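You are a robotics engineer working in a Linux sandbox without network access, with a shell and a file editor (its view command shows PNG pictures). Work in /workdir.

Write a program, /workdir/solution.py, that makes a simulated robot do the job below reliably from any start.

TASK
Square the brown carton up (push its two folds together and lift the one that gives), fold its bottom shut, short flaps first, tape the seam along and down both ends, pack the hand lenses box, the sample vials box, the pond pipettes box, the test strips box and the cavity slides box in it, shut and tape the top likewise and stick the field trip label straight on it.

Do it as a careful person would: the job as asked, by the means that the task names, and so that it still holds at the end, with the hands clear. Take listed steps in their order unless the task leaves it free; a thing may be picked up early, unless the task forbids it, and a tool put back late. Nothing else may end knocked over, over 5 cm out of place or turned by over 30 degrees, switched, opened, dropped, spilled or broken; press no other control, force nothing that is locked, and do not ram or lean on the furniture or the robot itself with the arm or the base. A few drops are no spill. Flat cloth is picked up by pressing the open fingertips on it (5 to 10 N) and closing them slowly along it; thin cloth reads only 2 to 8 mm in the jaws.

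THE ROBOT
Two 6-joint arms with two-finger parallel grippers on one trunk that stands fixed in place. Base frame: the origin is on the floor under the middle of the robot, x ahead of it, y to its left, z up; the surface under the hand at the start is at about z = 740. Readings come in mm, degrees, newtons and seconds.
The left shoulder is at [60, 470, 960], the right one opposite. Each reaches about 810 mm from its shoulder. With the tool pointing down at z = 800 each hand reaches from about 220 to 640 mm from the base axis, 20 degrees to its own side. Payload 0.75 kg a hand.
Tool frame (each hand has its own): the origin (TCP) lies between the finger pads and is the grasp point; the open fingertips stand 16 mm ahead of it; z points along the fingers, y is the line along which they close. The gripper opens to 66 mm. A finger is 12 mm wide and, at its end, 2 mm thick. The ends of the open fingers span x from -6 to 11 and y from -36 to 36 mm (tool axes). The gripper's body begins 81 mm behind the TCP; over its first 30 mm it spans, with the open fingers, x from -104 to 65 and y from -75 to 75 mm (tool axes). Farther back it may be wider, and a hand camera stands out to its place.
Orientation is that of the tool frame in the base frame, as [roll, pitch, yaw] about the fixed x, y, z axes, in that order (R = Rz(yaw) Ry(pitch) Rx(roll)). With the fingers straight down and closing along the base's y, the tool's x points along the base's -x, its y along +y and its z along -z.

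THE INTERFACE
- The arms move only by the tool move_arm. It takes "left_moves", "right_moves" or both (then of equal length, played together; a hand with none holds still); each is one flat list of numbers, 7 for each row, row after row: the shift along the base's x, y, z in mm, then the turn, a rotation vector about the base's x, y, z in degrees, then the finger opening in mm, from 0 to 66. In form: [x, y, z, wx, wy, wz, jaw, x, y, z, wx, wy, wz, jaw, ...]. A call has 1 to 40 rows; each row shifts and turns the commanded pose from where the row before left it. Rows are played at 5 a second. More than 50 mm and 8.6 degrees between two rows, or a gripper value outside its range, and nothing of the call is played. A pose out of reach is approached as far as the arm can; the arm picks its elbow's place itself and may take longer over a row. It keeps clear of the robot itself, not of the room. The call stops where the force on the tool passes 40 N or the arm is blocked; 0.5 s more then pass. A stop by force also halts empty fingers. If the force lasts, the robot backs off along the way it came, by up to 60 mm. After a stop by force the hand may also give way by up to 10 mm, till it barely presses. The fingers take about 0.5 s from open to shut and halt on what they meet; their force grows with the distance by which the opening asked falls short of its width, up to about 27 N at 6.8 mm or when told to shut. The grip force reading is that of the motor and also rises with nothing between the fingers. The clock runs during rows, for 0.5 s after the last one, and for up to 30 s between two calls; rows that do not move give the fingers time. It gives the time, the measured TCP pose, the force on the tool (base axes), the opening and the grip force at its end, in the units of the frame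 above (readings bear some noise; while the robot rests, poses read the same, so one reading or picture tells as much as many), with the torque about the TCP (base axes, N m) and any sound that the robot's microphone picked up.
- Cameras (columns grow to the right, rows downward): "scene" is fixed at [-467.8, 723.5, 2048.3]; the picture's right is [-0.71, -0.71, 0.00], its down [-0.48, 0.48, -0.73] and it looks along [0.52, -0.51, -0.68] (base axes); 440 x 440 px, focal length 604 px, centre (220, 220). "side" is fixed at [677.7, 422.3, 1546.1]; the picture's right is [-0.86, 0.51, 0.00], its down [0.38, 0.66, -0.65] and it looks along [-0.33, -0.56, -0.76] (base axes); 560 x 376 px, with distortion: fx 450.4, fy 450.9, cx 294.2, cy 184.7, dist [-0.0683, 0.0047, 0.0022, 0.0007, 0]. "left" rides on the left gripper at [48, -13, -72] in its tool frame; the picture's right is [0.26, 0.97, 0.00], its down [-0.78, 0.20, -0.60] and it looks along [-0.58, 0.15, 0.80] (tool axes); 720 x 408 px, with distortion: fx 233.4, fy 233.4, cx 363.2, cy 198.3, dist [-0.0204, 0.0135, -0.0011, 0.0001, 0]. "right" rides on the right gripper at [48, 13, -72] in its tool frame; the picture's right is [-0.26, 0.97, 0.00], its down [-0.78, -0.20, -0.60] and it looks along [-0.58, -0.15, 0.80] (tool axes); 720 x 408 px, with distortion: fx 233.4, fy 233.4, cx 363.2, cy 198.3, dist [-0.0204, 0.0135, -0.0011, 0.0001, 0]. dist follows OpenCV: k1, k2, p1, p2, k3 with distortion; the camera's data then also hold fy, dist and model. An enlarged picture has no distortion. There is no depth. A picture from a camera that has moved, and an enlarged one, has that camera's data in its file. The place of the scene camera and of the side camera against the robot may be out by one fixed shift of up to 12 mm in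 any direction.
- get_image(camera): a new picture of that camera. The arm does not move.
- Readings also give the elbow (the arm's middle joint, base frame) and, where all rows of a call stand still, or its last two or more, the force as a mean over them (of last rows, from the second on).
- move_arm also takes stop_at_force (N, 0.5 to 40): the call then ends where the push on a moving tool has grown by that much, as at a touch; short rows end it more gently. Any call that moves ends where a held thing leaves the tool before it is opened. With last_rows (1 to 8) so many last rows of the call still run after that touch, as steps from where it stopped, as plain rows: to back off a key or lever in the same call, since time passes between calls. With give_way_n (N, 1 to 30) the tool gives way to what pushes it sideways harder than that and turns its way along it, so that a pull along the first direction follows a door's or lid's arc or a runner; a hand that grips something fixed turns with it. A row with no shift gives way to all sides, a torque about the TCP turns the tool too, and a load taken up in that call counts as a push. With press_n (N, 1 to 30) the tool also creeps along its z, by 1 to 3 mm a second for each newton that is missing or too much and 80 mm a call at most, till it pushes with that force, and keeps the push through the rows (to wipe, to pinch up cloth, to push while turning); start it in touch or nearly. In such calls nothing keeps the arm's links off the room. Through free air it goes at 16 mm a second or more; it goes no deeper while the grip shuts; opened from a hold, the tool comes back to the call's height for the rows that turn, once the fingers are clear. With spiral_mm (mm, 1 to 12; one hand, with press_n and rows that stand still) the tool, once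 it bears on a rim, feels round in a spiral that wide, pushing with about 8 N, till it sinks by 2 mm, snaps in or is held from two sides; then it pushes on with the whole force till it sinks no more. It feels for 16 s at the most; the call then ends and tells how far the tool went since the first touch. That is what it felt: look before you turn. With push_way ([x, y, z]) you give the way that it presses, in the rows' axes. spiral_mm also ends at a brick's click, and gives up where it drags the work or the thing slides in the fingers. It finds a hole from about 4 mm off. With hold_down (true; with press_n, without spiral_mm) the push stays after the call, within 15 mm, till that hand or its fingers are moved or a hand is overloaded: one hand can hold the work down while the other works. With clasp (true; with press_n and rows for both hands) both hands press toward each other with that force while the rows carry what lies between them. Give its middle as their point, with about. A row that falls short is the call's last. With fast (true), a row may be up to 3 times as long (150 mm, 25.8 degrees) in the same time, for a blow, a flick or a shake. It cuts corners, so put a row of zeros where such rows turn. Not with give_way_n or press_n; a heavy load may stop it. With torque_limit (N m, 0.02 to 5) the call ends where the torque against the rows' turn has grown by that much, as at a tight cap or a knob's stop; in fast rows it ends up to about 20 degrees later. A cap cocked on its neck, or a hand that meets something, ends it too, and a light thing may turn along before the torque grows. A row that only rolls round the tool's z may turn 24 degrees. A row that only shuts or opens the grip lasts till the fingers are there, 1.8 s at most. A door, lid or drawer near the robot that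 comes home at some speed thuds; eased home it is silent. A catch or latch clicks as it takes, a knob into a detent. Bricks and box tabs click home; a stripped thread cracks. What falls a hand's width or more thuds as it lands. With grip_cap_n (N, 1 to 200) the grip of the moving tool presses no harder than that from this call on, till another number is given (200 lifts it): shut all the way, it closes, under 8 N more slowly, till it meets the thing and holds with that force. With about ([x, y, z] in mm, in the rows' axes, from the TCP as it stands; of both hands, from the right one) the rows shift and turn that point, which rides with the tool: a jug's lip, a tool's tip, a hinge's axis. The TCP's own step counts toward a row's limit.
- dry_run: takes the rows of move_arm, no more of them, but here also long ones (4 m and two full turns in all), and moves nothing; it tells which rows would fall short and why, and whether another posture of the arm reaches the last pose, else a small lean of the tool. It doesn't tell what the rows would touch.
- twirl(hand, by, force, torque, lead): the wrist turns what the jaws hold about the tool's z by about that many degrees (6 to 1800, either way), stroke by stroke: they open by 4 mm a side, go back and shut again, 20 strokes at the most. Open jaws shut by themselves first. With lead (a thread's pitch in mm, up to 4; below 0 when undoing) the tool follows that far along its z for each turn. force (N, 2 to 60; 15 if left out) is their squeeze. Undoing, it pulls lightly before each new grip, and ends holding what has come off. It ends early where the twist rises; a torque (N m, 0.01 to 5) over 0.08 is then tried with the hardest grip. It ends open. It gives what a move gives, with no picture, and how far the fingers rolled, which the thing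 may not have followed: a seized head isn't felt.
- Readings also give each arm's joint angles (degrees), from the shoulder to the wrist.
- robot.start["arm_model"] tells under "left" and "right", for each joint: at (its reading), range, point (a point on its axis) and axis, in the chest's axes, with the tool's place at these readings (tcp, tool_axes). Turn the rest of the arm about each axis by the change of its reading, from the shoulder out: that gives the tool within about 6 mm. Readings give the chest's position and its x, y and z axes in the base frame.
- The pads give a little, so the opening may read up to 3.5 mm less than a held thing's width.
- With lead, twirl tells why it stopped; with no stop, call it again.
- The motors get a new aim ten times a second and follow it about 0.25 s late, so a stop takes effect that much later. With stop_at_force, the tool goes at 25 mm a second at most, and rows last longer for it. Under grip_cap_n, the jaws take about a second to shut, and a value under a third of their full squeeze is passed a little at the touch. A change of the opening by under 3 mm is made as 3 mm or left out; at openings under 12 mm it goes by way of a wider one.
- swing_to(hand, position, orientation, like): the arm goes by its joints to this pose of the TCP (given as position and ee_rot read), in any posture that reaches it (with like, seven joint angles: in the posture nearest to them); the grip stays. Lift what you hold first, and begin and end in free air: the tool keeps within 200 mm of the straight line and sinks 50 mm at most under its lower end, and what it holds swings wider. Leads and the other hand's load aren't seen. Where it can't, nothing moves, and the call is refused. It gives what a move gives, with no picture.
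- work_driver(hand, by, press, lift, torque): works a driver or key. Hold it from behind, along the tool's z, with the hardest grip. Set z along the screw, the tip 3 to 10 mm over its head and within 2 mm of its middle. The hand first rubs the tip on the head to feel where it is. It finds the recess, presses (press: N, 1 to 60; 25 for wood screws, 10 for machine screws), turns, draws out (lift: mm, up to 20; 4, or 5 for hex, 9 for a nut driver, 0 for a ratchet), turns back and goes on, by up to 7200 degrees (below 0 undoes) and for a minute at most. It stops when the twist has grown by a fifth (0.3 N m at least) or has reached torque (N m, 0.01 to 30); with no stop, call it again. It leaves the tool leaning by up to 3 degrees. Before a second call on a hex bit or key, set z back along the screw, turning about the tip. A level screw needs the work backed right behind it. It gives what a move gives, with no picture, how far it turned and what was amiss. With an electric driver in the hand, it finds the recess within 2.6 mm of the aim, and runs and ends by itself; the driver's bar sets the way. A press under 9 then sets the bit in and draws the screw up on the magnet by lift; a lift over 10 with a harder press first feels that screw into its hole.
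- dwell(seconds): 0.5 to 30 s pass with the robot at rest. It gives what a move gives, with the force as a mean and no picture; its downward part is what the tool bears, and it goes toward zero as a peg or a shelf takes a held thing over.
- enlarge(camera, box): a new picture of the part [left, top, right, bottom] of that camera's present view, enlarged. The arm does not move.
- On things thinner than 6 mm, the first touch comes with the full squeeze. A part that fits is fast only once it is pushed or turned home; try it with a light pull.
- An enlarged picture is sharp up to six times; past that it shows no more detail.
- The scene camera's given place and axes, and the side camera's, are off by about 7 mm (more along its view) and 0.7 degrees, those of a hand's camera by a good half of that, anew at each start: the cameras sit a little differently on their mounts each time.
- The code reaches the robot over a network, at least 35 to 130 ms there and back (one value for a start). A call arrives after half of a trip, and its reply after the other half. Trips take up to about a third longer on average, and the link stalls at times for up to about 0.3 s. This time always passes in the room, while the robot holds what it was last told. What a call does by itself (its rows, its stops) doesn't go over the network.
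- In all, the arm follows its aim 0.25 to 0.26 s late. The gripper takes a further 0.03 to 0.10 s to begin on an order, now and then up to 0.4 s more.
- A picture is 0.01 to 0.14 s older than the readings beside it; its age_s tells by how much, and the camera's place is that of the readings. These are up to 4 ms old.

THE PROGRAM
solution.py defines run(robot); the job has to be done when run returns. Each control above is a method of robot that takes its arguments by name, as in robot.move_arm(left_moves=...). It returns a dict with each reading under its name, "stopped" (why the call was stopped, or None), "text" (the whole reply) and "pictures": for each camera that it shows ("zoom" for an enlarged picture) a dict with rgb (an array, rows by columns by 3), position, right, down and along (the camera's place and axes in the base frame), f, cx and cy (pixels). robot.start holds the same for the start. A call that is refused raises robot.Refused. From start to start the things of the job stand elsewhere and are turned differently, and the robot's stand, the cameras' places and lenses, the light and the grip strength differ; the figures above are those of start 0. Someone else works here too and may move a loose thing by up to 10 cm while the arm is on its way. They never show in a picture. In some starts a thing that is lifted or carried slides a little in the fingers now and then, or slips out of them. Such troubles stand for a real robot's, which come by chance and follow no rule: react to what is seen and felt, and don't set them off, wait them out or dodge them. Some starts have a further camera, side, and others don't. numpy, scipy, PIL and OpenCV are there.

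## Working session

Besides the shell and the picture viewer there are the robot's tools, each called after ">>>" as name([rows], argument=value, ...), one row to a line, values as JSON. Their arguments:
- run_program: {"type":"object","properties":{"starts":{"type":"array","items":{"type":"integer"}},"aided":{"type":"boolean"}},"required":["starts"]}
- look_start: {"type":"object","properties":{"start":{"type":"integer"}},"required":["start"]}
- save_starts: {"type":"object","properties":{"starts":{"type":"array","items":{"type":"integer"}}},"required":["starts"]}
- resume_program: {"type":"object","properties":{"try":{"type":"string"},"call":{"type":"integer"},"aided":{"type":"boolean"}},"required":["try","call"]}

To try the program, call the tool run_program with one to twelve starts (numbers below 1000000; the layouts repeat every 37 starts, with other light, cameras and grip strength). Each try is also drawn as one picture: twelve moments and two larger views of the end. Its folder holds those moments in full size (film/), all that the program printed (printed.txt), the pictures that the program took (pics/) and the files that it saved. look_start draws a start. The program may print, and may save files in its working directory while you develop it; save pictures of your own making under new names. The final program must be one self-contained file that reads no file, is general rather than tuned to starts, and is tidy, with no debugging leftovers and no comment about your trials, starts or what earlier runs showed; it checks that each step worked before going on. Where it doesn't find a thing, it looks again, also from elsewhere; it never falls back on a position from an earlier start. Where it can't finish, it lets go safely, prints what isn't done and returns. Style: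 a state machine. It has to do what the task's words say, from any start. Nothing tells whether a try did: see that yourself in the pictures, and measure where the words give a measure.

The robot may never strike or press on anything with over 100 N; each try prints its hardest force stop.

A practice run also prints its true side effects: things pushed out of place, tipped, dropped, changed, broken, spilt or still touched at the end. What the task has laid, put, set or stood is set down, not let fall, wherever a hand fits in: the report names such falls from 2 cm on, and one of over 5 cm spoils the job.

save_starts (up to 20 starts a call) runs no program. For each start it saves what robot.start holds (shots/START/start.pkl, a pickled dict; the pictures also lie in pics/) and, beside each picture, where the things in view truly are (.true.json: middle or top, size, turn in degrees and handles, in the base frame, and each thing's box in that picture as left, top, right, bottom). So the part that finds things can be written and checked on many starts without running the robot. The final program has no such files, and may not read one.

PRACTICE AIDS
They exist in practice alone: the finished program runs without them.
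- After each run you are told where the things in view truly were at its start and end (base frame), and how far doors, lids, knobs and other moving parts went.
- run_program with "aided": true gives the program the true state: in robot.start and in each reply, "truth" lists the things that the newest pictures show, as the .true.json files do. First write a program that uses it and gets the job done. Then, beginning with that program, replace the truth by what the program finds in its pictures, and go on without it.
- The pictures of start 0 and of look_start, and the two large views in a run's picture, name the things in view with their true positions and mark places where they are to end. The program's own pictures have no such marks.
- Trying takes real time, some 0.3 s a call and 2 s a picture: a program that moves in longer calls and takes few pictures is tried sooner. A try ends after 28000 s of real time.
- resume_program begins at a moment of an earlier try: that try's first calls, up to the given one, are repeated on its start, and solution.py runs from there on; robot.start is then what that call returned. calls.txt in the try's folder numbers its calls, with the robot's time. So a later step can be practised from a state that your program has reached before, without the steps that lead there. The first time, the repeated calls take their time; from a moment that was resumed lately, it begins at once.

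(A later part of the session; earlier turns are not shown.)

>>> run_program(starts=[7419,7426,7429,7412,7401,7404], aided=true)

```text
start 7419: the program ran to its end; ended at 1229 s after 910 calls; force stops 0; side effects: none; picture: runs/160_start7419/film.png
truly, at the start (base frame, mm): brown carton middle [332.0, -103.0, 743.0], turned -108.0 degrees; hand lenses box middle [250.0, 277.0, 756.0], turned 117.0 degrees; brown carton inside top [294.0, -91.0, 815.0], turned -108.0 degrees; sample vials box middle [545.0, 250.0, 757.0], turned -128.0 degrees; pond pipettes box middle [590.0, 98.0, 754.0], turned -54.0 degrees; test strips box middle [400.0, 270.0, 753.0], turned -83.0 degrees; cavity slides box middle [350.0, 138.0, 751.0], turned -76.0 degrees; field trip label middle [548.0, -58.0, 815.0], turned -90.0 degrees; brown carton left wall middle [342.0, -70.0, 750.0], turned to 2.0 degrees (shut 90.0, open 0.0); brown carton left top flap middle [416.0, -94.0, 750.0], turned to 0.0 degrees (shut 90.0, open 0.0); brown carton left bottom flap middle [269.0, -46.0, 750.0], turned to 0.0 degrees (shut 90.0, open 0.0); brown carton front top flap middle [409.0, -128.0, 743.0], turned to 0.0 degrees (shut 90.0, open 0.0); brown carton front bottom flap middle [254.0, -79.0, 743.0], turned to 0.0 degrees (shut 90.0, open 0.0); brown carton back wall middle [289.0, -237.0, 752.0], turned to 178.0 degrees (shut 90.0, open 0.0); brown carton back top flap middle [366.0, -261.0, 752.0], turned to 0.0 degrees (shut 90.0, open 0.0); brown carton back bottom flap middle [212.0, -212.0, 752.0], turned to 0.0 degrees (shut 90.0, open 0.0)
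truly, at the end (base frame, mm): brown carton middle [427.0, -156.0, 789.0], turned -95.0 degrees; hand lenses box middle [359.0, -113.0, 765.0], turned 175.0 degrees; brown carton inside top [355.0, -150.0, 749.0], turned -95.0 degrees; sample vials box middle [353.0, -188.0, 765.0], turned 174.0 degrees; pond pipettes box middle [354.0, -153.0, 794.0], turned 174.0 degrees; test strips box middle [344.0, -103.0, 794.0], turned 176.0 degrees; cavity slides box middle [335.0, -207.0, 794.0], turned -5.0 degrees; field trip label middle [387.0, -152.0, 836.0], turned -5.0 degrees; red tape gun middle [401.0, -501.0, 769.0], turned 11.0 degrees; brown carton right top flap middle [347.0, -224.0, 831.0], turned to 90.0 degrees (shut 90.0, open 0.0); brown carton right wall middle [346.0, -259.0, 789.0], turned to 87.2 degrees (shut 90.0, open 0.0); brown carton back top flap middle [319.0, -153.0, 834.0], turned to 90.2 degrees (shut 90.0, open 0.0); brown carton front top flap middle [391.0, -153.0, 834.0], turned to 90.3 degrees (shut 90.0, open 0.0); brown carton back wall middle [283.0, -150.0, 789.0], turned to 92.8 degrees (shut 90.0, open 0.0)
truly, parts that move: brown carton left wall turns from 90 (shut) to 0 (open) degrees: 2 at the start, 2 to 135 on the way, 87.2 at the end; brown carton left top flap turns from 90 (shut) to 0 (open) degrees: 0 at the start, -58.7 to 108.8 on the way, 90 at the end; brown carton left bottom flap turns from 90 (shut) to 0 (open) degrees: 0 at the start, 0 to 110.7 on the way, 89.7 at the end; brown carton front top flap turns from 90 (shut) to 0 (open) degrees: 0 at the start, -100.8 to 90.3 on the way, 90.3 at the end; brown carton front bottom flap turns from 90 (shut) to 0 (open) degrees: 0 at the start, -7 to 90.4 on the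 way, 90 at the end; brown carton back wall turns from 90 (shut) to 0 (open) degrees: 178 at the start, 45 to 178 on the way, 92.8 at the end; brown carton back top flap turns from 90 (shut) to 0 (open) degrees: 0 at the start, -62.4 to 90.3 on the way, 90.2 at the end; brown carton back bottom flap turns from 90 (shut) to 0 (open) degrees: 0 at the start, -10.3 to 90.2 on the way, 90 at the end
fetch_gun: a move fell short: stopped in row 12 (right hand): the held thing left the tool; the commanded pose is now the measured one
The job is done.

start 7426: the program ran to its end; ended at 1193 s after 867 calls; force stops 0; side effects: none; picture: runs/160_start7426/film.png
truly, at the start (base frame, mm): brown carton middle [383.0, -91.0, 743.0], turned -94.0 degrees; hand lenses box middle [419.0, 115.0, 756.0], turned -27.0 degrees; brown carton inside top [344.0, -88.0, 815.0], turned -94.0 degrees; sample vials box middle [284.0, 110.0, 757.0], turned 142.0 degrees; pond pipettes box middle [609.0, 206.0, 754.0], turned 116.0 degrees; test strips box middle [268.0, 257.0, 753.0], turned -134.0 degrees; cavity slides box middle [398.0, 295.0, 751.0], turned 132.0 degrees; field trip label middle [593.0, -46.0, 815.0], turned -93.0 degrees; brown carton front bottom flap middle [302.0, -85.0, 743.0], turned to 0.0 degrees (shut 90.0, open 0.0); brown carton left bottom flap middle [309.0, -50.0, 750.0], turned to 0.0 degrees (shut 90.0, open 0.0); brown carton back bottom flap middle [292.0, -224.0, 752.0], turned to 0.0 degrees (shut 90.0, open 0.0); brown carton left wall middle [386.0, -55.0, 750.0], turned to 2.0 degrees (shut 90.0, open 0.0); brown carton back wall middle [373.0, -230.0, 752.0], turned to 178.0 degrees (shut 90.0, open 0.0); brown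 carton right bottom flap middle [294.0, -260.0, 746.0], turned to -0.0 degrees (shut 90.0, open 0.0); brown carton right wall middle [371.0, -265.0, 746.0], turned to 2.0 degrees (shut 90.0, open 0.0); brown carton front top flap middle [464.0, -96.0, 743.0], turned to 0.0 degrees (shut 90.0, open 0.0)
truly, at the end (base frame, mm): brown carton middle [438.0, -154.0, 789.0], turned -93.0 degrees; hand lenses box middle [366.0, -116.0, 764.0], turned 178.0 degrees; brown carton inside top [366.0, -151.0, 749.0], turned -93.0 degrees; sample vials box middle [365.0, -187.0, 765.0], turned 180.0 degrees; pond pipettes box middle [364.0, -154.0, 796.0], turned 177.0 degrees; test strips box middle [352.0, -101.0, 794.0], turned 177.0 degrees; cavity slides box middle [346.0, -206.0, 794.0], turned 178.0 degrees; field trip label middle [398.0, -155.0, 837.0], turned -3.0 degrees; red tape gun middle [392.0, -510.0, 769.0], turned 28.0 degrees; brown carton right top flap middle [361.0, -225.0, 831.0], turned to 89.8 degrees (shut 90.0, open 0.0); brown carton right wall middle [361.0, -261.0, 789.0], turned to 87.2 degrees (shut 90.0, open 0.0); brown carton back top flap middle [330.0, -155.0, 834.0], turned to 90.1 degrees (shut 90.0, open 0.0); brown carton front top flap middle [402.0, -152.0, 834.0], turned to 90.1 degrees (shut 90.0, open 0.0); brown carton right bottom flap middle [361.0, -225.0, 747.0], turned to 89.7 degrees (shut 90.0, open 0.0); brown carton back wall middle [294.0, -154.0, 789.0], turned to 92.8 degrees (shut 90.0, open 0.0)
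truly, parts that move: brown carton front bottom flap turns from 90 (shut) to 0 (open) degrees: 0 at the start, -4.6 to 90.3 on the way, 90 at the end; brown carton left bottom flap turns from 90 (shut) to 0 (open) degrees: 0 at the start, 0 to 105.2 on the way, 89.7 at the end; brown carton back bottom flap turns from 90 (shut) to 0 (open) degrees: 0 at the start, -9.1 to 90.1 on the way, 90 at the end; brown carton left wall turns from 90 (shut) to 0 (open) degrees: 2 at the start, 2 to 135 on the way, 87.2 at the end; brown carton back wall turns from 90 (shut) to 0 (open) degrees: 178 at the start, 45 to 178 on the way, 92.8 at the end; brown carton right bottom flap turns from 90 (shut) to 0 (open) degrees: -0 at the start, -0 to 109.3 on the way, 89.7 at the end; brown carton right wall turns from 90 (shut) to 0 (open) degrees: 2 at the start, 2 to 135 on the way, 87.2 at the end; brown carton front top flap turns from 90 (shut) to 0 (open) degrees: 0 at the start, -97.8 to 90.1 on the way, 90.1 at the end
clear_site: a move fell short: stopped in row 6 (left hand): the held thing left the tool; the commanded pose is now the measured one
The job is done.

start 7429: the program ran to its end; ended at 1273 s after 914 calls; force stops 0; side effects: none; picture: runs/160_start7429/film.png
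truly, at the start (base frame, mm): brown carton middle [332.0, -196.0, 743.0], turned -52.0 degrees; hand lenses box middle [455.0, 38.0, 756.0], turned 78.0 degrees; brown carton inside top [300.0, -220.0, 815.0], turned -52.0 degrees; sample vials box middle [361.0, 205.0, 757.0], turned -68.0 degrees; pond pipettes box middle [376.0, 27.0, 754.0], turned 94.0 degrees; test strips box middle [531.0, 145.0, 753.0], turned 57.0 degrees; cavity slides box middle [238.0, 67.0, 751.0], turned 136.0 degrees; field trip label middle [630.0, -75.0, 815.0], turned -76.0 degrees; brown carton left wall middle [310.0, -168.0, 750.0], turned to 2.0 degrees (shut 90.0, open 0.0); brown carton left top flap middle [371.0, -121.0, 750.0], turned to 0.0 degrees (shut 90.0, open 0.0); brown carton front top flap middle [396.0, -146.0, 743.0], turned to 0.0 degrees (shut 90.0, open 0.0); brown carton back wall middle [418.0, -306.0, 752.0], turned to 178.0 degrees (shut 90.0, open 0.0); brown carton left bottom flap middle [249.0, -216.0, 750.0], turned to 0.0 degrees (shut 90.0, open 0.0); brown carton front bottom flap middle [267.0, -246.0, 743.0], turned to 0.0 degrees (shut 90.0, open 0.0); brown carton back top flap middle [482.0, -256.0, 752.0], turned to 0.0 degrees (shut 90.0, open 0.0); brown carton back bottom flap middle [353.0, -356.0, 752.0], turned to 0.0 degrees (shut 90.0, open 0.0)
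truly, at the end (base frame, mm): brown carton middle [447.0, -172.0, 789.0], turned -97.0 degrees; hand lenses box middle [381.0, -125.0, 765.0], turned -7.0 degrees; brown carton inside top [376.0, -163.0, 749.0], turned -97.0 degrees; sample vials box middle [374.0, -201.0, 765.0], turned 174.0 degrees; pond pipettes box middle [374.0, -164.0, 793.0], turned 173.0 degrees; test strips box middle [368.0, -113.0, 794.0], turned 173.0 degrees; cavity slides box middle [358.0, -219.0, 794.0], turned 174.0 degrees; field trip label middle [407.0, -169.0, 837.0], turned -8.0 degrees; brown carton right top flap middle [365.0, -237.0, 831.0], turned to 90.0 degrees (shut 90.0, open 0.0); brown carton back top flap middle [339.0, -165.0, 834.0], turned to 90.2 degrees (shut 90.0, open 0.0); brown carton right wall middle [363.0, -273.0, 789.0], turned to 87.4 degrees (shut 90.0, open 0.0); brown carton front top flap middle [411.0, -168.0, 834.0], turned to 90.3 degrees (shut 90.0, open 0.0); brown carton back wall middle [304.0, -161.0, 789.0], turned to 92.6 degrees (shut 90.0, open 0.0); brown carton left top flap middle [385.0, -96.0, 831.0], turned to 90.0 degrees (shut 90.0, open 0.0); brown carton back bottom flap middle [339.0, -165.0, 743.0], turned to 90.0 degrees (shut 90.0, open 0.0); brown carton front bottom flap middle [411.0, -168.0, 743.0], turned to 90.0 degrees (shut 90.0, open 0.0)
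truly, parts that move: brown carton left wall turns from 90 (shut) to 0 (open) degrees: 2 at the start, 2 to 135 on the way, 87.4 at the end; brown carton left top flap turns from 90 (shut) to 0 (open) degrees: 0 at the start, -63.3 to 109.1 on the way, 90 at the end; brown carton front top flap turns from 90 (shut) to 0 (open) degrees: 0 at the start, -104.4 to 90.3 on the way, 90.3 at the end; brown carton back wall turns from 90 (shut) to 0 (open) degrees: 178 at the start, 45 to 178 on the way, 92.6 at the end; brown carton left bottom flap turns from 90 (shut) to 0 (open) degrees: 0 at the start, 0 to 109.1 on the way, 89.7 at the end; brown carton front bottom flap turns from 90 (shut) to 0 (open) degrees: 0 at the start, -5.3 to 90.4 on the way, 90 at the end; brown carton back top flap turns from 90 (shut) to 0 (open) degrees: 0 at the start, -76.7 to 90.4 on the way, 90.2 at the end; brown carton back bottom flap turns from 90 (shut) to 0 (open) degrees: 0 at the start, -10.3 to 90.1 on the way, 90 at the end
clear_site: a move fell short: stopped in row 6 (left hand): the held thing left the tool; the commanded pose is now the measured one
The job is done.

start 7412: the program ran to its end; ended at 1198 s after 850 calls; force stops 0; side effects: none; picture: runs/160_start7412/film.png
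truly, at the start (base frame, mm): brown carton middle [397.0, -173.0, 743.0], turned -74.0 degrees; hand lenses box middle [373.0, 65.0, 756.0], turned 18.0 degrees; brown carton inside top [359.0, -184.0, 815.0], turned -74.0 degrees; sample vials box middle [575.0, 70.0, 757.0], turned 123.0 degrees; pond pipettes box middle [431.0, 216.0, 754.0], turned 109.0 degrees; test strips box middle [524.0, 245.0, 753.0], turned 51.0 degrees; cavity slides box middle [332.0, 171.0, 751.0], turned -12.0 degrees; field trip label middle [650.0, -77.0, 815.0], turned -91.0 degrees; brown carton left wall middle [388.0, -139.0, 750.0], turned to 2.0 degrees (shut 90.0, open 0.0); brown carton left bottom flap middle [313.0, -161.0, 750.0], turned to 0.0 degrees (shut 90.0, open 0.0); brown carton front bottom flap middle [319.0, -195.0, 743.0], turned to 0.0 degrees (shut 90.0, open 0.0); brown carton left top flap middle [462.0, -118.0, 750.0], turned to 0.0 degrees (shut 90.0, open 0.0); brown carton front top flap middle [475.0, -150.0, 743.0], turned to 0.0 degrees (shut 90.0, open 0.0); brown carton back wall middle [436.0, -307.0, 752.0], turned to 178.0 degrees (shut 90.0, open 0.0); brown carton back bottom flap middle [358.0, -330.0, 752.0], turned to 0.0 degrees (shut 90.0, open 0.0); brown carton back top flap middle [514.0, -285.0, 752.0], turned to 0.0 degrees (shut 90.0, open 0.0)
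truly, at the end (base frame, mm): brown carton middle [433.0, -164.0, 789.0], turned -93.0 degrees; hand lenses box middle [363.0, -125.0, 764.0], turned 177.0 degrees; brown carton inside top [361.0, -160.0, 749.0], turned -93.0 degrees; sample vials box middle [358.0, -193.0, 765.0], turned 177.0 degrees; pond pipettes box middle [353.0, -162.0, 795.0], turned 176.0 degrees; test strips box middle [343.0, -110.0, 794.0], turned 177.0 degrees; cavity slides box middle [339.0, -212.0, 794.0], turned 177.0 degrees; field trip label middle [393.0, -166.0, 837.0], turned -2.0 degrees; brown carton right top flap middle [356.0, -235.0, 831.0], turned to 89.7 degrees (shut 90.0, open 0.0); red tape gun middle [459.0, -561.0, 769.0], turned 8.0 degrees; brown carton right wall middle [356.0, -270.0, 789.0], turned to 87.3 degrees (shut 90.0, open 0.0); brown carton back top flap middle [325.0, -165.0, 835.0], turned to 89.7 degrees (shut 90.0, open 0.0); brown carton front top flap middle [397.0, -162.0, 835.0], turned to 89.6 degrees (shut 90.0, open 0.0); brown carton right bottom flap middle [356.0, -235.0, 747.0], turned to 89.7 degrees (shut 90.0, open 0.0); brown carton back wall middle [289.0, -163.0, 789.0], turned to 92.7 degrees (shut 90.0, open 0.0)
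truly, parts that move: brown carton left wall turns from 90 (shut) to 0 (open) degrees: 2 at the start, 2 to 135 on the way, 87.3 at the end; brown carton left bottom flap turns from 90 (shut) to 0 (open) degrees: 0 at the start, 0 to 102.1 on the way, 89.7 at the end; brown carton front bottom flap turns from 90 (shut) to 0 (open) degrees: 0 at the start, -4.3 to 90.1 on the way, 90 at the end; brown carton left top flap turns from 90 (shut) to 0 (open) degrees: 0 at the start, -56.3 to 109.1 on the way, 89.7 at the end; brown carton front top flap turns from 90 (shut) to 0 (open) degrees: 0 at the start, -92.7 to 89.6 on the way, 89.6 at the end; brown carton back wall turns from 90 (shut) to 0 (open) degrees: 178 at the start, 45 to 178 on the way, 92.7 at the end; brown carton back bottom flap turns from 90 (shut) to 0 (open) degrees: 0 at the start, -7.3 to 90.1 on the way, 90 at the end; brown carton back top flap turns from 90 (shut) to 0 (open) degrees: 0 at the start, -61.5 to 89.8 on the way, 89.7 at the end
clear_site: a move fell short: stopped in row 6 (left hand): the held thing left the tool; the commanded pose is now the measured one
The job is done.

start 7401: the program ran to its end; ended at 1337 s after 908 calls; force stops 0; side effects: none; picture: runs/160_start7401/film.png
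truly, at the start (base frame, mm): hand lenses box middle [466.0, 359.0, 756.0], turned -63.0 degrees; brown carton inside top [324.0, -74.0, 815.0], turned -65.0 degrees; sample vials box middle [312.0, 255.0, 757.0], turned -9.0 degrees; pond pipettes box middle [403.0, 153.0, 754.0], turned 16.0 degrees; test strips box middle [482.0, 235.0, 753.0], turned -13.0 degrees; cavity slides box middle [661.0, 203.0, 751.0], turned -179.0 degrees; field trip label middle [651.0, 80.0, 815.0], turned -100.0 degrees; brown carton back wall middle [418.0, -185.0, 752.0], turned to 178.0 degrees (shut 90.0, open 0.0); brown carton back top flap middle [492.0, -151.0, 752.0], turned to 0.0 degrees (shut 90.0, open 0.0); brown carton back bottom flap middle [344.0, -219.0, 752.0], turned to 0.0 degrees (shut 90.0, open 0.0); brown carton left wall middle [345.0, -26.0, 750.0], turned to 2.0 degrees (shut 90.0, open 0.0); brown carton right wall middle [433.0, -217.0, 746.0], turned to 2.0 degrees (shut 90.0, open 0.0); brown carton front top flap middle [434.0, -24.0, 743.0], turned to 0.0 degrees (shut 90.0, open 0.0); brown carton left top flap middle [415.0, 6.0, 750.0], turned to 0.0 degrees (shut 90.0, open 0.0); brown carton front bottom flap middle [286.0, -92.0, 743.0], turned to 0.0 degrees (shut 90.0, open 0.0); brown carton left bottom flap middle [275.0, -58.0, 750.0], turned to 0.0 degrees (shut 90.0, open 0.0)
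truly, at the end (base frame, mm): brown carton middle [440.0, -156.0, 789.0], turned -91.0 degrees; hand lenses box middle [365.0, -118.0, 764.0], turned 180.0 degrees; brown carton inside top [368.0, -154.0, 749.0], turned -91.0 degrees; sample vials box middle [364.0, -188.0, 765.0], turned 178.0 degrees; pond pipettes box middle [361.0, -152.0, 796.0], turned 178.0 degrees; test strips box middle [350.0, -105.0, 794.0], turned 179.0 degrees; cavity slides box middle [347.0, -208.0, 794.0], turned 179.0 degrees; field trip label middle [335.0, -151.0, 837.0], turned 178.0 degrees; red tape gun middle [428.0, -421.0, 769.0], turned 10.0 degrees; brown carton right top flap middle [365.0, -228.0, 831.0], turned to 89.9 degrees (shut 90.0, open 0.0); brown carton right wall middle [365.0, -264.0, 789.0], turned to 87.5 degrees (shut 90.0, open 0.0); brown carton back top flap middle [332.0, -159.0, 834.0], turned to 90.2 degrees (shut 90.0, open 0.0); brown carton front top flap middle [404.0, -155.0, 834.0], turned to 90.1 degrees (shut 90.0, open 0.0); brown carton back wall middle [296.0, -158.0, 789.0], turned to 92.5 degrees (shut 90.0, open 0.0)
truly, parts that move: brown carton back wall turns from 90 (shut) to 0 (open) degrees: 178 at the start, 45 to 178 on the way, 92.5 at the end; brown carton back top flap turns from 90 (shut) to 0 (open) degrees: 0 at the start, -74.6 to 90.3 on the way, 90.2 at the end; brown carton back bottom flap turns from 90 (shut) to 0 (open) degrees: 0 at the start, -8.6 to 90.2 on the way, 90 at the end; brown carton left wall turns from 90 (shut) to 0 (open) degrees: 2 at the start, 2 to 135 on the way, 87.5 at the end; brown carton right wall turns from 90 (shut) to 0 (open) degrees: 2 at the start, 2 to 135 on the way, 87.5 at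 the end; brown carton front top flap turns from 90 (shut) to 0 (open) degrees: 0 at the start, -96.1 to 90.3 on the way, 90.1 at the end; brown carton left top flap turns from 90 (shut) to 0 (open) degrees: 0 at the start, -58.6 to 109.2 on the way, 89.9 at the end; brown carton front bottom flap turns from 90 (shut) to 0 (open) degrees: 0 at the start, -3.8 to 90.4 on the way, 90 at the end
put_gun_back: a move fell short: stopped in row 9 (right hand): the held thing left the tool; the commanded pose is now the measured one
The job is done.

start 7404: the program ran to its end; ended at 1221 s after 896 calls; force stops 0; side effects: none; picture: runs/160_start7404/film.png
truly, at the start (base frame, mm): brown carton middle [386.0, -146.0, 743.0], turned -72.0 degrees; hand lenses box middle [314.0, 55.0, 756.0], turned 19.0 degrees; brown carton inside top [348.0, -158.0, 815.0], turned -72.0 degrees; sample vials box middle [539.0, 153.0, 757.0], turned 14.0 degrees; pond pipettes box middle [361.0, 176.0, 754.0], turned 9.0 degrees; test strips box middle [380.0, 287.0, 753.0], turned 52.0 degrees; cavity slides box middle [492.0, 39.0, 751.0], turned -151.0 degrees; field trip label middle [596.0, -66.0, 815.0], turned -79.0 degrees; brown carton left wall middle [375.0, -112.0, 750.0], turned to 2.0 degrees (shut 90.0, open 0.0); brown carton front bottom flap middle [308.0, -170.0, 743.0], turned to 0.0 degrees (shut 90.0, open 0.0); brown carton left bottom flap middle [301.0, -136.0, 750.0], turned to 0.0 degrees (shut 90.0, open 0.0); brown carton back wall middle [429.0, -279.0, 752.0], turned to 178.0 degrees (shut 90.0, open 0.0); brown carton back bottom flap middle [351.0, -304.0, 752.0], turned to 0.0 degrees (shut 90.0, open 0.0); brown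 carton left top flap middle [449.0, -88.0, 750.0], turned to 0.0 degrees (shut 90.0, open 0.0); brown carton front top flap middle [463.0, -121.0, 743.0], turned to 0.0 degrees (shut 90.0, open 0.0); brown carton back top flap middle [506.0, -254.0, 752.0], turned to 0.0 degrees (shut 90.0, open 0.0)
truly, at the end (base frame, mm): brown carton middle [451.0, -151.0, 789.0], turned -93.0 degrees; hand lenses box middle [379.0, -107.0, 765.0], turned 176.0 degrees; brown carton inside top [379.0, -148.0, 749.0], turned -93.0 degrees; sample vials box middle [374.0, -180.0, 765.0], turned 178.0 degrees; pond pipettes box middle [374.0, -146.0, 795.0], turned 177.0 degrees; test strips box middle [364.0, -92.0, 794.0], turned 176.0 degrees; cavity slides box middle [358.0, -196.0, 794.0], turned 177.0 degrees; field trip label middle [412.0, -150.0, 837.0], turned -3.0 degrees; red tape gun middle [392.0, -568.0, 769.0], turned -2.0 degrees; brown carton right top flap middle [374.0, -221.0, 831.0], turned to 90.0 degrees (shut 90.0, open 0.0); brown carton right wall middle [374.0, -257.0, 789.0], turned to 87.7 degrees (shut 90.0, open 0.0); brown carton back top flap middle [343.0, -151.0, 834.0], turned to 90.2 degrees (shut 90.0, open 0.0); brown carton front top flap middle [415.0, -149.0, 834.0], turned to 90.3 degrees (shut 90.0, open 0.0); brown carton back wall middle [307.0, -150.0, 789.0], turned to 92.3 degrees (shut 90.0, open 0.0)
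truly, parts that move: brown carton left wall turns from 90 (shut) to 0 (open) degrees: 2 at the start, 2 to 135 on the way, 87.7 at the end; brown carton front bottom flap turns from 90 (shut) to 0 (open) degrees: 0 at the start, -2.3 to 90.4 on the way, 90 at the end; brown carton left bottom flap turns from 90 (shut) to 0 (open) degrees: 0 at the start, -0.9 to 105.1 on the way, 89.7 at the end; brown carton back wall turns from 90 (shut) to 0 (open) degrees: 178 at the start, 45 to 178 on the way, 92.3 at the end; brown carton back bottom flap turns from 90 (shut) to 0 (open) degrees: 0 at the start, -11.4 to 90.3 on the way, 90 at the end; brown carton left top flap turns from 90 (shut) to 0 (open) degrees: 0 at the start, -62.6 to 107.5 on the way, 90 at the end; brown carton front top flap turns from 90 (shut) to 0 (open) degrees: 0 at the start, -102.2 to 90.3 on the way, 90.3 at the end; brown carton back top flap turns from 90 (shut) to 0 (open) degrees: 0 at the start, -74.7 to 90.4 on the way, 90.2 at the end
fetch_label: a move fell short: stopped in row 5 (right hand): the held thing left the tool; the commanded pose is now the measured one
fetch_label: a move fell short: stopped in row 5 (right hand): the held thing left the tool; the commanded pose is now the measured one
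The job is done.
```

```bash
cd /workdir && for r in runs/160_*; do echo "#### $r"; grep -n -B7 -A6 "left the tool" $r/log.txt | cut -c1-210 | head -44; done
```

```text
#### runs/160_start7401
108-290 t436 l p[324.8 -34.8 876.9] e[10.3  6.6 -5.3] F[-4. 10.  2.] w0.0 r p[ 319.9 -484.   981.5] e[-0.2 -7.6 -2.8] F[  5. -10.  -6.] w22.4  heard=rip
109-   miss [-0.2 -0.4 -0.8] [-0.1 -0.7  1.7] 0 121 -51
110-   miss [ 0.8 -0.1 -2. ] [-0.1 -0.9  1.1] 0 121 -52
111-292 t441 l p[326.7 -33.9 876.7] e[ 8.4  4.9 -4.3] F[-1.  5.  4.] w0.0 r p[ 317.6 -394.7 1064.1] e[-0.8 -9.3 -5.4] F[-1. -5. -8.] w22.8  heard=snap
112-   miss [-0.5 -2.  -1.7] [-0.1 -1.  -0.3] 0 121 -54
113-   miss [-1.4 -3.7 -3.5] [-0.1 -2.4 -1.5] 0 123 -54
114-== put_gun_back 295 t447
115:296 t449 r p[ 494.3 -454.4 1068.5] e[-13.1   4.1  14.4] F[ 0.  1. -0.] w0.0 stopped in row 9 (right hand): the held thing left the tool; the commanded pose is now the measured one heard=thud
116:!! TROUBLE put_gun_back 296 a move fell short: stopped in row 9 (right hand): the held thing left the tool; the commanded pose is now the measured one
117-   PEEK 297 Bb=90 Bt=-0 Bw=92 Fb=90 Lb=90 Lt=0 Lw=88 Rb=90
118-== take_stock 297 t0
119-   C #305 scsi 210 0.83 d1.3 bo [ 321.2 -155.2  -88.8   88.7] [84 77 55 81] | err [ 1.7  1.4 -0.1  1.2] [90 90 90 90] 
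120-   C #311 LRscsi 503 0.85 d0.8 bo [ 321.5 -154.8  -89.2   88.9] [85 89 80 85] | err [ 2.   2.  -0.5  1.4] [90 90 90 90] 
121-   hand lenses  #316 Lscsi 95 0.94 d1.0 [465.2 357.6 756.  -63.9] | err [-0.6 -0.2  0.  -0.6] 
122-   sample vials #319 Lscsi 105 0.95 d0.8 [310.6 254.1 757.   -9.8] | err [-0.7 -0.4  0.  -0.5] 
#### runs/160_start7404
289-== check_tape 760 t0
290-   C #770 scsiLRscsi 925 0.83 d0.5 up [ 375.  -152.9  -93.4   87.9] [90 90 90 90] | err [-0.3  0.2  0.1  0.2] [90 90 90 90] 
291-   tape 66 66 69 75 74 74 74 73 74 76 77 77 78 77 77 77 78 79 69 18 17 15 15 16 16 16 58 58 60 64 66 66 70
292-== fetch_label 770 t0
293-   field trip l #776 LRscsi 105 0.44 d1.1 [597.6 -72.  818.  -79.1] | err [ 0.4 -0.8  3.   0.7] 
294-   label plan right 34 54 [ 0. 10.  0.]
295-   field trip l #781 LRscsi 141 0.59 d0.9 [598.1 -73.  818.1 -78.8] | err [ 0.9 -1.8  3.1  1. ] 
296:785 t1088 r p[560.2 -85.7 844.8] e[-1.2 -0.3 -4.8] F[-1. -1.  0.] w13.7 stopped in row 5 (right hand): the held thing left the tool; the commanded pose is now the measured one
297:!! TROUBLE fetch_label 785 a move fell short: stopped in row 5 (right hand): the held thing left the tool; the commanded pose is now the measured one
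298-   PEEK 786 Bb=90 Bt=90 Fb=90 Ft=90 Lb=90 Lt=90 Lw=88 Rt=90 hand[-42.8  -1.9 -69. ]t0 samp[ 30.4  -3.5 -69. ]t0 pond[ -3.6  -5.1 -39. ]t40 test[-57.1 -17.5 -40. ]t0 cavi[ 47.1 -17.8 -40. ]t0
299-== take_stock 786 t0
300-   C #794 Lscsi 349 0.84 d1.2 up [ 374.4 -153.   -93.5   88. ] [90 90 90 90] | err [-0.8 -0.1  0.   0.3] [90 90 90 90] 
301-   C #800 LRscsi 442 0.81 d0.7 up [ 376.7 -153.3  -93.7   87.6] [90 90 90 90] | err [ 1.5 -0.1 -0.1 -0.1] [90 90 90 90] 
302-== fetch_label 802 t1109
303-   field trip l #806 LRscsi 106 0.44 d1.1 [597.6 -71.7 817.9 -79.3] | err [ 0.4 -0.6  2.9  0.5] 
304-   label plan right 34 54 [ 0. 10.  0.]
305-   field trip l #811 LRscsi 140 0.58 d0.9 [598.3 -72.7 818.  -78.7] | err [ 1.1 -1.6  3.   1.1] 
306:815 t1120 r p[555.6 -85.4 839.7] e[-6.  -0.2 -9.9] F[3. 4. 2.] w13.9 stopped in row 5 (right hand): the held thing left the tool; the commanded pose is now the measured one
307:!! TROUBLE fetch_label 815 a move fell short: stopped in row 5 (right hand): the held thing left the tool; the commanded pose is now the measured one
308-   PEEK 816 Bb=90 Bt=90 Fb=90 Ft=90 Lb=90 Lt=90 Lw=88 Rt=90 hand[-43.   -3.8 -69. ]t0 samp[ 30.1  -5.1 -69. ]t0 pond[ -3.8  -6.8 -39. ]t40 test[-57.3 -19.5 -40. ]t0 cavi[ 46.9 -19.2 -40. ]t0
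309-== take_stock 816 t0
310-   C #824 Lscsi 356 0.86 d1.2 up [ 374.4 -153.1  -93.4   88.1] [90 90 90 90] | err [-0.8 -0.2  0.1  0.4] [90 90 90 90] 
311-   C #830 LRscsi 441 0.81 d0.7 up [ 376.4 -153.4  -93.7   87.7] [90 90 90 90] | err [ 1.3 -0.2 -0.2 -0. ] [90 90 90 90] 
312-== fetch_label 832 t1140
313-   field trip l #836 LRscsi 105 0.44 d1.1 [597.9 -71.8 817.8 -79.2] | err [ 0.6 -0.6  2.8  0.6] 
#### runs/160_start7412
21-   hand lenses  #60 Lscsi 107 0.96 d0.7 [376.1  61.1 756.   18.2] | err [ 1.2 -1.   0.   0.4] 
22-   pick hand lenses [-1.4  0.5 -2.5]
23-   held #67 L 76 0.95 d1.3 [ 2.5 -0.2  1.2  0.   0.   0. ] | true [ 2.4 -0.6  1.6] 1
24-   put hand lenses [-0.6  0.2 -2. ]
25-   hand lenses  #75 Lscsi 153 0.96 d0.7 [455.1 350.4 756.  162.7] | err [ 0.1 -0.4  0.  -0.1] 
26-   sample vials #79 Lscsi 107 0.91 d1.0 [578.4  67.1 757.  122.7] | err [ 1.4  0.7  0.  -0.1] 
27-   pick sample vials [-0.4  1.7 -1.3]
28:84 t126 l p[576.6  72.4 832.3] e[ 0.3  2.  -4.5] F[-0.  1.  1.] w23.7 stopped in row 6 (left hand): the held thing left the tool; the commanded pose is now the measured one
29:!! TROUBLE clear_site 84 a move fell short: stopped in row 6 (left hand): the held thing left the tool; the commanded pose is now the measured one
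30-   PEEK 85 Bb=0 Bt=0 Ft=0 Lb=0 Lt=0 Lw=2 Rb=-0
31-== take_stock 85 t0
32-   C #94 LRscsi 433 0.94 d0.7 ly [ 417.4 -242.   -73.6    0.5] [0 0 0 0] | err [-0.   1.   0.4 -1.5] [0 0 0 0] 
33-   C #100 LRscsi 514 0.97 d0.7 ly [ 419.2 -243.   -73.6    0.2] [0 0 0 0] | err [ 1.8  0.1  0.6 -1.8] [0 0 0 0] 
34-   hand lenses  #105 Lscsi 169 0.97 d0.8 [453.9 350.3 756.  163. ] | err [-1.1 -0.5  0.   0.2] 
35-   sample vials #108 Lscsi 111 0.90 d1.3 [576.8  69.9 757.  118.5] | err [ 1.8 -0.5  0.   0.7] 
#### runs/160_start7419
50-== fold_far_flap 183 t0
51-   pinch right 2.5
52-== check_flaps 197 t285
53-   C #201 LRscsi 262 0.85 d1.1 bo [ 325.5 -162.9  -87.    86.6] [87 89 92 88] | err [ 0.3  2.7 -0.  -0.6] [90 89 90 90] 
54-   proud 2.9
55-== fetch_gun 201 t0
56-   red tape gun #206 LRscsi 239 0.93 d1.0 [ 402.2 -497.9  769.    10.4] | err [ 2.2  0.4  0.  -0.1] 
57:211 t300 r p[ 402.1 -515.2  925.8] e[-56.1  -9.3 -39.1] F[2. 0. 0.] w0.0 stopped in row 12 (right hand): the held thing left the tool; the commanded pose is now the measured one
58:!! TROUBLE fetch_gun 211 a move fell short: stopped in row 12 (right hand): the held thing left the tool; the commanded pose is now the measured one
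59-   PEEK 212 Bb=88 Bt=2 Bw=93 Fb=88 Ft=1 Lb=90 Lw=87 Rb=90 Rw=87
60-== take_stock 212 t0
61-   C #221 scsi 240 0.88 d1.4 bo [ 326.8 -167.4  -86.8   87.3] [54 93 91 91] | err [-0.1  1.3  0.4 -0. ] [53 52 89 89] 
62-   C #227 LRscsi 431 0.81 d0.9 bo [ 327.1 -168.4  -86.9   87.1] [50 93 92 93] | err [ 0.2  0.3  0.3 -0.2] [53 52 89 89] 
63-   hand lenses  #231 scsi 29 0.91 d2.3 [258.2 278.6 756.  117. ] | err [-1.5  2.7  0.   0.5] 
64-   sample vials #234 Lscsi 36 0.60 d2.0 [ 557.4  247.1  757.  -128.8] | err [ 3.   0.7  0.  -0.3] 
#### runs/160_start7426
11-   mat [ 354.6 -155.2   -0.2  740.6] 2117 0.64 [820, 918, 919, 1025, 1103, 1106, 2116, 2116, 2117]
12-   gauge -0.28 [ 3.8 -1.8  0. ]
13-   fixed scene [ -9.8  -7.2 -12.1   1.9  -4.1   7.3] 861 0.88 [1.8 2.4 1.7 1.9 1.4 2.6]
14-   fixed side [ 6.6 -3.8  3.6  4.   2.  -3.9] 971 0.85 [1.8 2.3 1.2 1.7 0.8 2.2]
15-== clear_site 38 t0
16-   sample vials #42 Lscsi 171 0.92 d0.8 [288.8 108.4 757.  141.4] | err [-0.4 -0.1  0.  -0.3] 
17-   pick sample vials [-1.2 -0.1 -0.4]
18:47 t74 l p[485.8 190.9 834. ] e[ 0.   3.6 -2.5] F[ 5. -4.  0.] w34.8 stopped in row 6 (left hand): the held thing left the tool; the commanded pose is now the measured one
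19:!! TROUBLE clear_site 47 a move fell short: stopped in row 6 (left hand): the held thing left the tool; the commanded pose is now the measured one
20-   PEEK 48 Fb=0 Ft=0 Lb=0 Lt=0 Lw=2 Rb=-0
21-== take_stock 48 t0
22-   C #56 Lscsi 369 0.93 d1.2 ly [ 384.9 -164.7  -94.2    1. ] [0 0 0 0] | err [ 2.7 -2.4  0.2 -1. ] [0 0 0 0] 
23-   C #62 LRscsi 549 0.96 d0.6 ly [ 384.  -161.6  -94.4    1.9] [0 0 0 0] | err [ 2.2  0.6  0.1 -0.1] [0 0 0 0] 
24-   hand lenses  #67 Lscsi 147 0.92 d0.9 [423.7 112.5 756.  -27.9] | err [-0.5 -0.4  0.  -0.6] 
25-   sample vials #69 scsi 78 1.00 d1.4 [448.9 182.  767.  139.1] | err [ 0.3  1.3  0.  -0.7] tilt 90
#### runs/160_start7429
26-   pond pipette #80 Lscsi 135 0.89 d1.0 [381.7  27.1 754.   93. ] | err [ 1.1 -0.3  0.  -0.8] 
27-   pick pond pipettes [-0.9 -0.2 -0.7]
28-   held #86 L 50 0.83 d1.4 [-3.1  0.1  7.3  0.   0.   0. ] | true [-3.3 -0.1  5.2] 1
29-   put pond pipettes [-0.5  1.2  1.5]
30-   pond pipette #94 Lscsi 125 0.95 d1.0 [441.  271.3 754.  154.1] | err [ 0.5 -0.9  0.   0.3] 
31-   hand lenses  #98 Lscsi 107 0.96 d0.9 [460.3  37.9 756.   78. ] | err [ 0.7 -0.3  0.   0.2] 
32-   pick hand lenses [-0.2  1.2 -1.1]
33:103 t145 l p[459.1  33.9 832.2] e[-0.2  0.9 -2.3] F[ 4. -4. -0.] w27.3 stopped in row 6 (left hand): the held thing left the tool; the commanded pose is now the measured one
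34:!! TROUBLE clear_site 103 a move fell short: stopped in row 6 (left hand): the held thing left the tool; the commanded pose is now the measured one
35-   PEEK 104 Bt=0 Ft=0 Lb=0 Lt=0 Lw=2 Rt=-0
36-== take_stock 104 t0
37-   C #111 Rscsi 371 0.90 d0.9 ly [ 379.7 -248.9  -52.5    2.5] [0 0 0 0] | err [ 1.9  1.7 -0.3  0.5] [0 0 0 0] 
38-   C #117 LRscsi 455 0.86 d0.8 ly [ 378.4 -250.5  -52.3    3.9] [0 0 0 0] | err [0.4 0.1 0.1 1.9] [0 0 0 0] 
39-   hand lenses  #122 Lscsi 119 0.96 d1.3 [462.8  33.7 756.   78.2] | err [ 1.2 -2.4  0.  -0.5] 
40-   sample vials #125 Lscsi 0 0.00 d20.0 NONE | true [331.  150.6 757. ] 143.78 0
```

```bash
cd /workdir && sed -n 312,340p runs/160_start7404/log.txt | cut -c1-220; grep -n "def " src/job.py | tail -30; sed -n '780,786p;810,816p;838,850p' runs/160_start7404/calls.txt | cut -c1-260
```

```text
== fetch_label 832 t1140
   field trip l #836 LRscsi 105 0.44 d1.1 [597.9 -71.8 817.8 -79.2] | err [ 0.6 -0.6  2.8  0.6] 
   label plan right 34 54 [ 0. 10.  0.]
   field trip l #841 LRscsi 143 0.60 d0.9 [598.4 -73.  818.2 -78.8] | err [ 1.2 -1.8  3.2  1. ] 
   LABEL 847 w 0.0 tip [570.8 -78.  835.9] e [ 0.5  0.5 -0.5] [603.2 -70.2 830. ] yaw -79 tilt 4 [815.0, 845.0] rip snap rip rip snap
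   field trip l #852 LRscsi 16 0.07 d3.4 NONE | true [574.1 -76.8 880. ] -78.79 61
== lay_label 852 t0
   C #858 LRscsi 310 0.64 d0.6 up [ 373.5 -153.9  -93.2   87.4] [90 90 90 90] | err [-1.5 -0.7  0.3 -0.3] [90 90 90 90] 
   label held #862 LRscsi 65 0.46 d1.3 [ 0.4 -0.4 -4.9  3.2 -0.5]
   LABEL 868 w 0.0 tip [ 406.4 -180.9  852.4] e [-0.   0.7  0.6] [ 409.2 -146.6  850. ] yaw -3 tilt 1 [836.0, 864.0]
== press_label 868 t0
   LABEL 880 w 12.0 tip [ 403.8 -219.1  887. ] e [-0.6 -0.7 -1.7] [ 410.  -154.6  838. ] yaw -3 tilt 0 [836.0, 841.0]
== check_label 890 t1217
   C #894 Lscsi 331 0.79 d1.0 up [ 378.8 -154.9  -93.6   88.1] [90 90 90 90] | err [-0.2 -2.9 -0.1  0.4] [90 90 90 90] 
   field trip l #896 scsi 109 0.91 d1.3 [ 412.4 -154.4  836.5   -3.1] | err [ 0.3 -1.8 -0.5  0.7] 
   label on carton [-2.6 33.4  2.5] 0.54
== tidy_up 896 t0
715:    def fold_far_flap(self):
733:    def hold_flaps(self):
742:    def check_flaps(self):
757:    def hold(self):
761:    def watch_gun(self, unsure=False):
770:    def take_handle(self, poses, force, width=22.0):
779:    def aim_at_gun(self, way):
785:    def slide_gun(self, shift):
797:    def lift_gun(self, rearward):
799:        def way(G):
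818:    def fetch_gun(self):
826:    def gun_at(self, u, z, rake, push=0.0, way=0.0):
832:    def roll(self, *stops, step=8, braced=False):
848:    def lay_tape(self, *stops, **how):
859:    def hover(self, *stops, **how):
865:    def tape_left_wall(self):
896:    def tape_seam(self):
908:    def tape_right_wall(self):
929:    def return_gun(self):
935:        def lowering(angle, lift=0.0):
952:    def gun_is_back(self, G):
957:    def put_gun_back(self):
962:    def check_tape(self):
978:    def plan_label(self):
995:    def fetch_label(self):
1019:    def lay_label(self):
1037:    def dab(self, hand, L, places):
1043:    def press_label(self):
1062:    def check_label(self):
1071:    def tidy_up(self):
780 1082.3 s enlarge
781 1082.3 s enlarge
782 1084.6 s move_arm
783 1085.3 s move_arm
784 1086.1 s move_arm
785 1088.1 s move_arm
786 1088.2 s enlarge
810 1114.0 s enlarge
811 1114.0 s enlarge
812 1116.3 s move_arm
813 1117.0 s move_arm
814 1117.9 s move_arm
815 1119.5 s move_arm
816 1119.6 s enlarge
838 1145.2 s enlarge
839 1145.3 s get_image
840 1145.3 s enlarge
841 1145.4 s enlarge
842 1147.7 s move_arm
843 1148.4 s move_arm
844 1149.2 s move_arm
845 1150.9 s move_arm
846 1152.3 s move_arm
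847 1152.3 s enlarge
848 1155.3 s move_arm
849 1155.3 s enlarge
850 1155.3 s get_image
```

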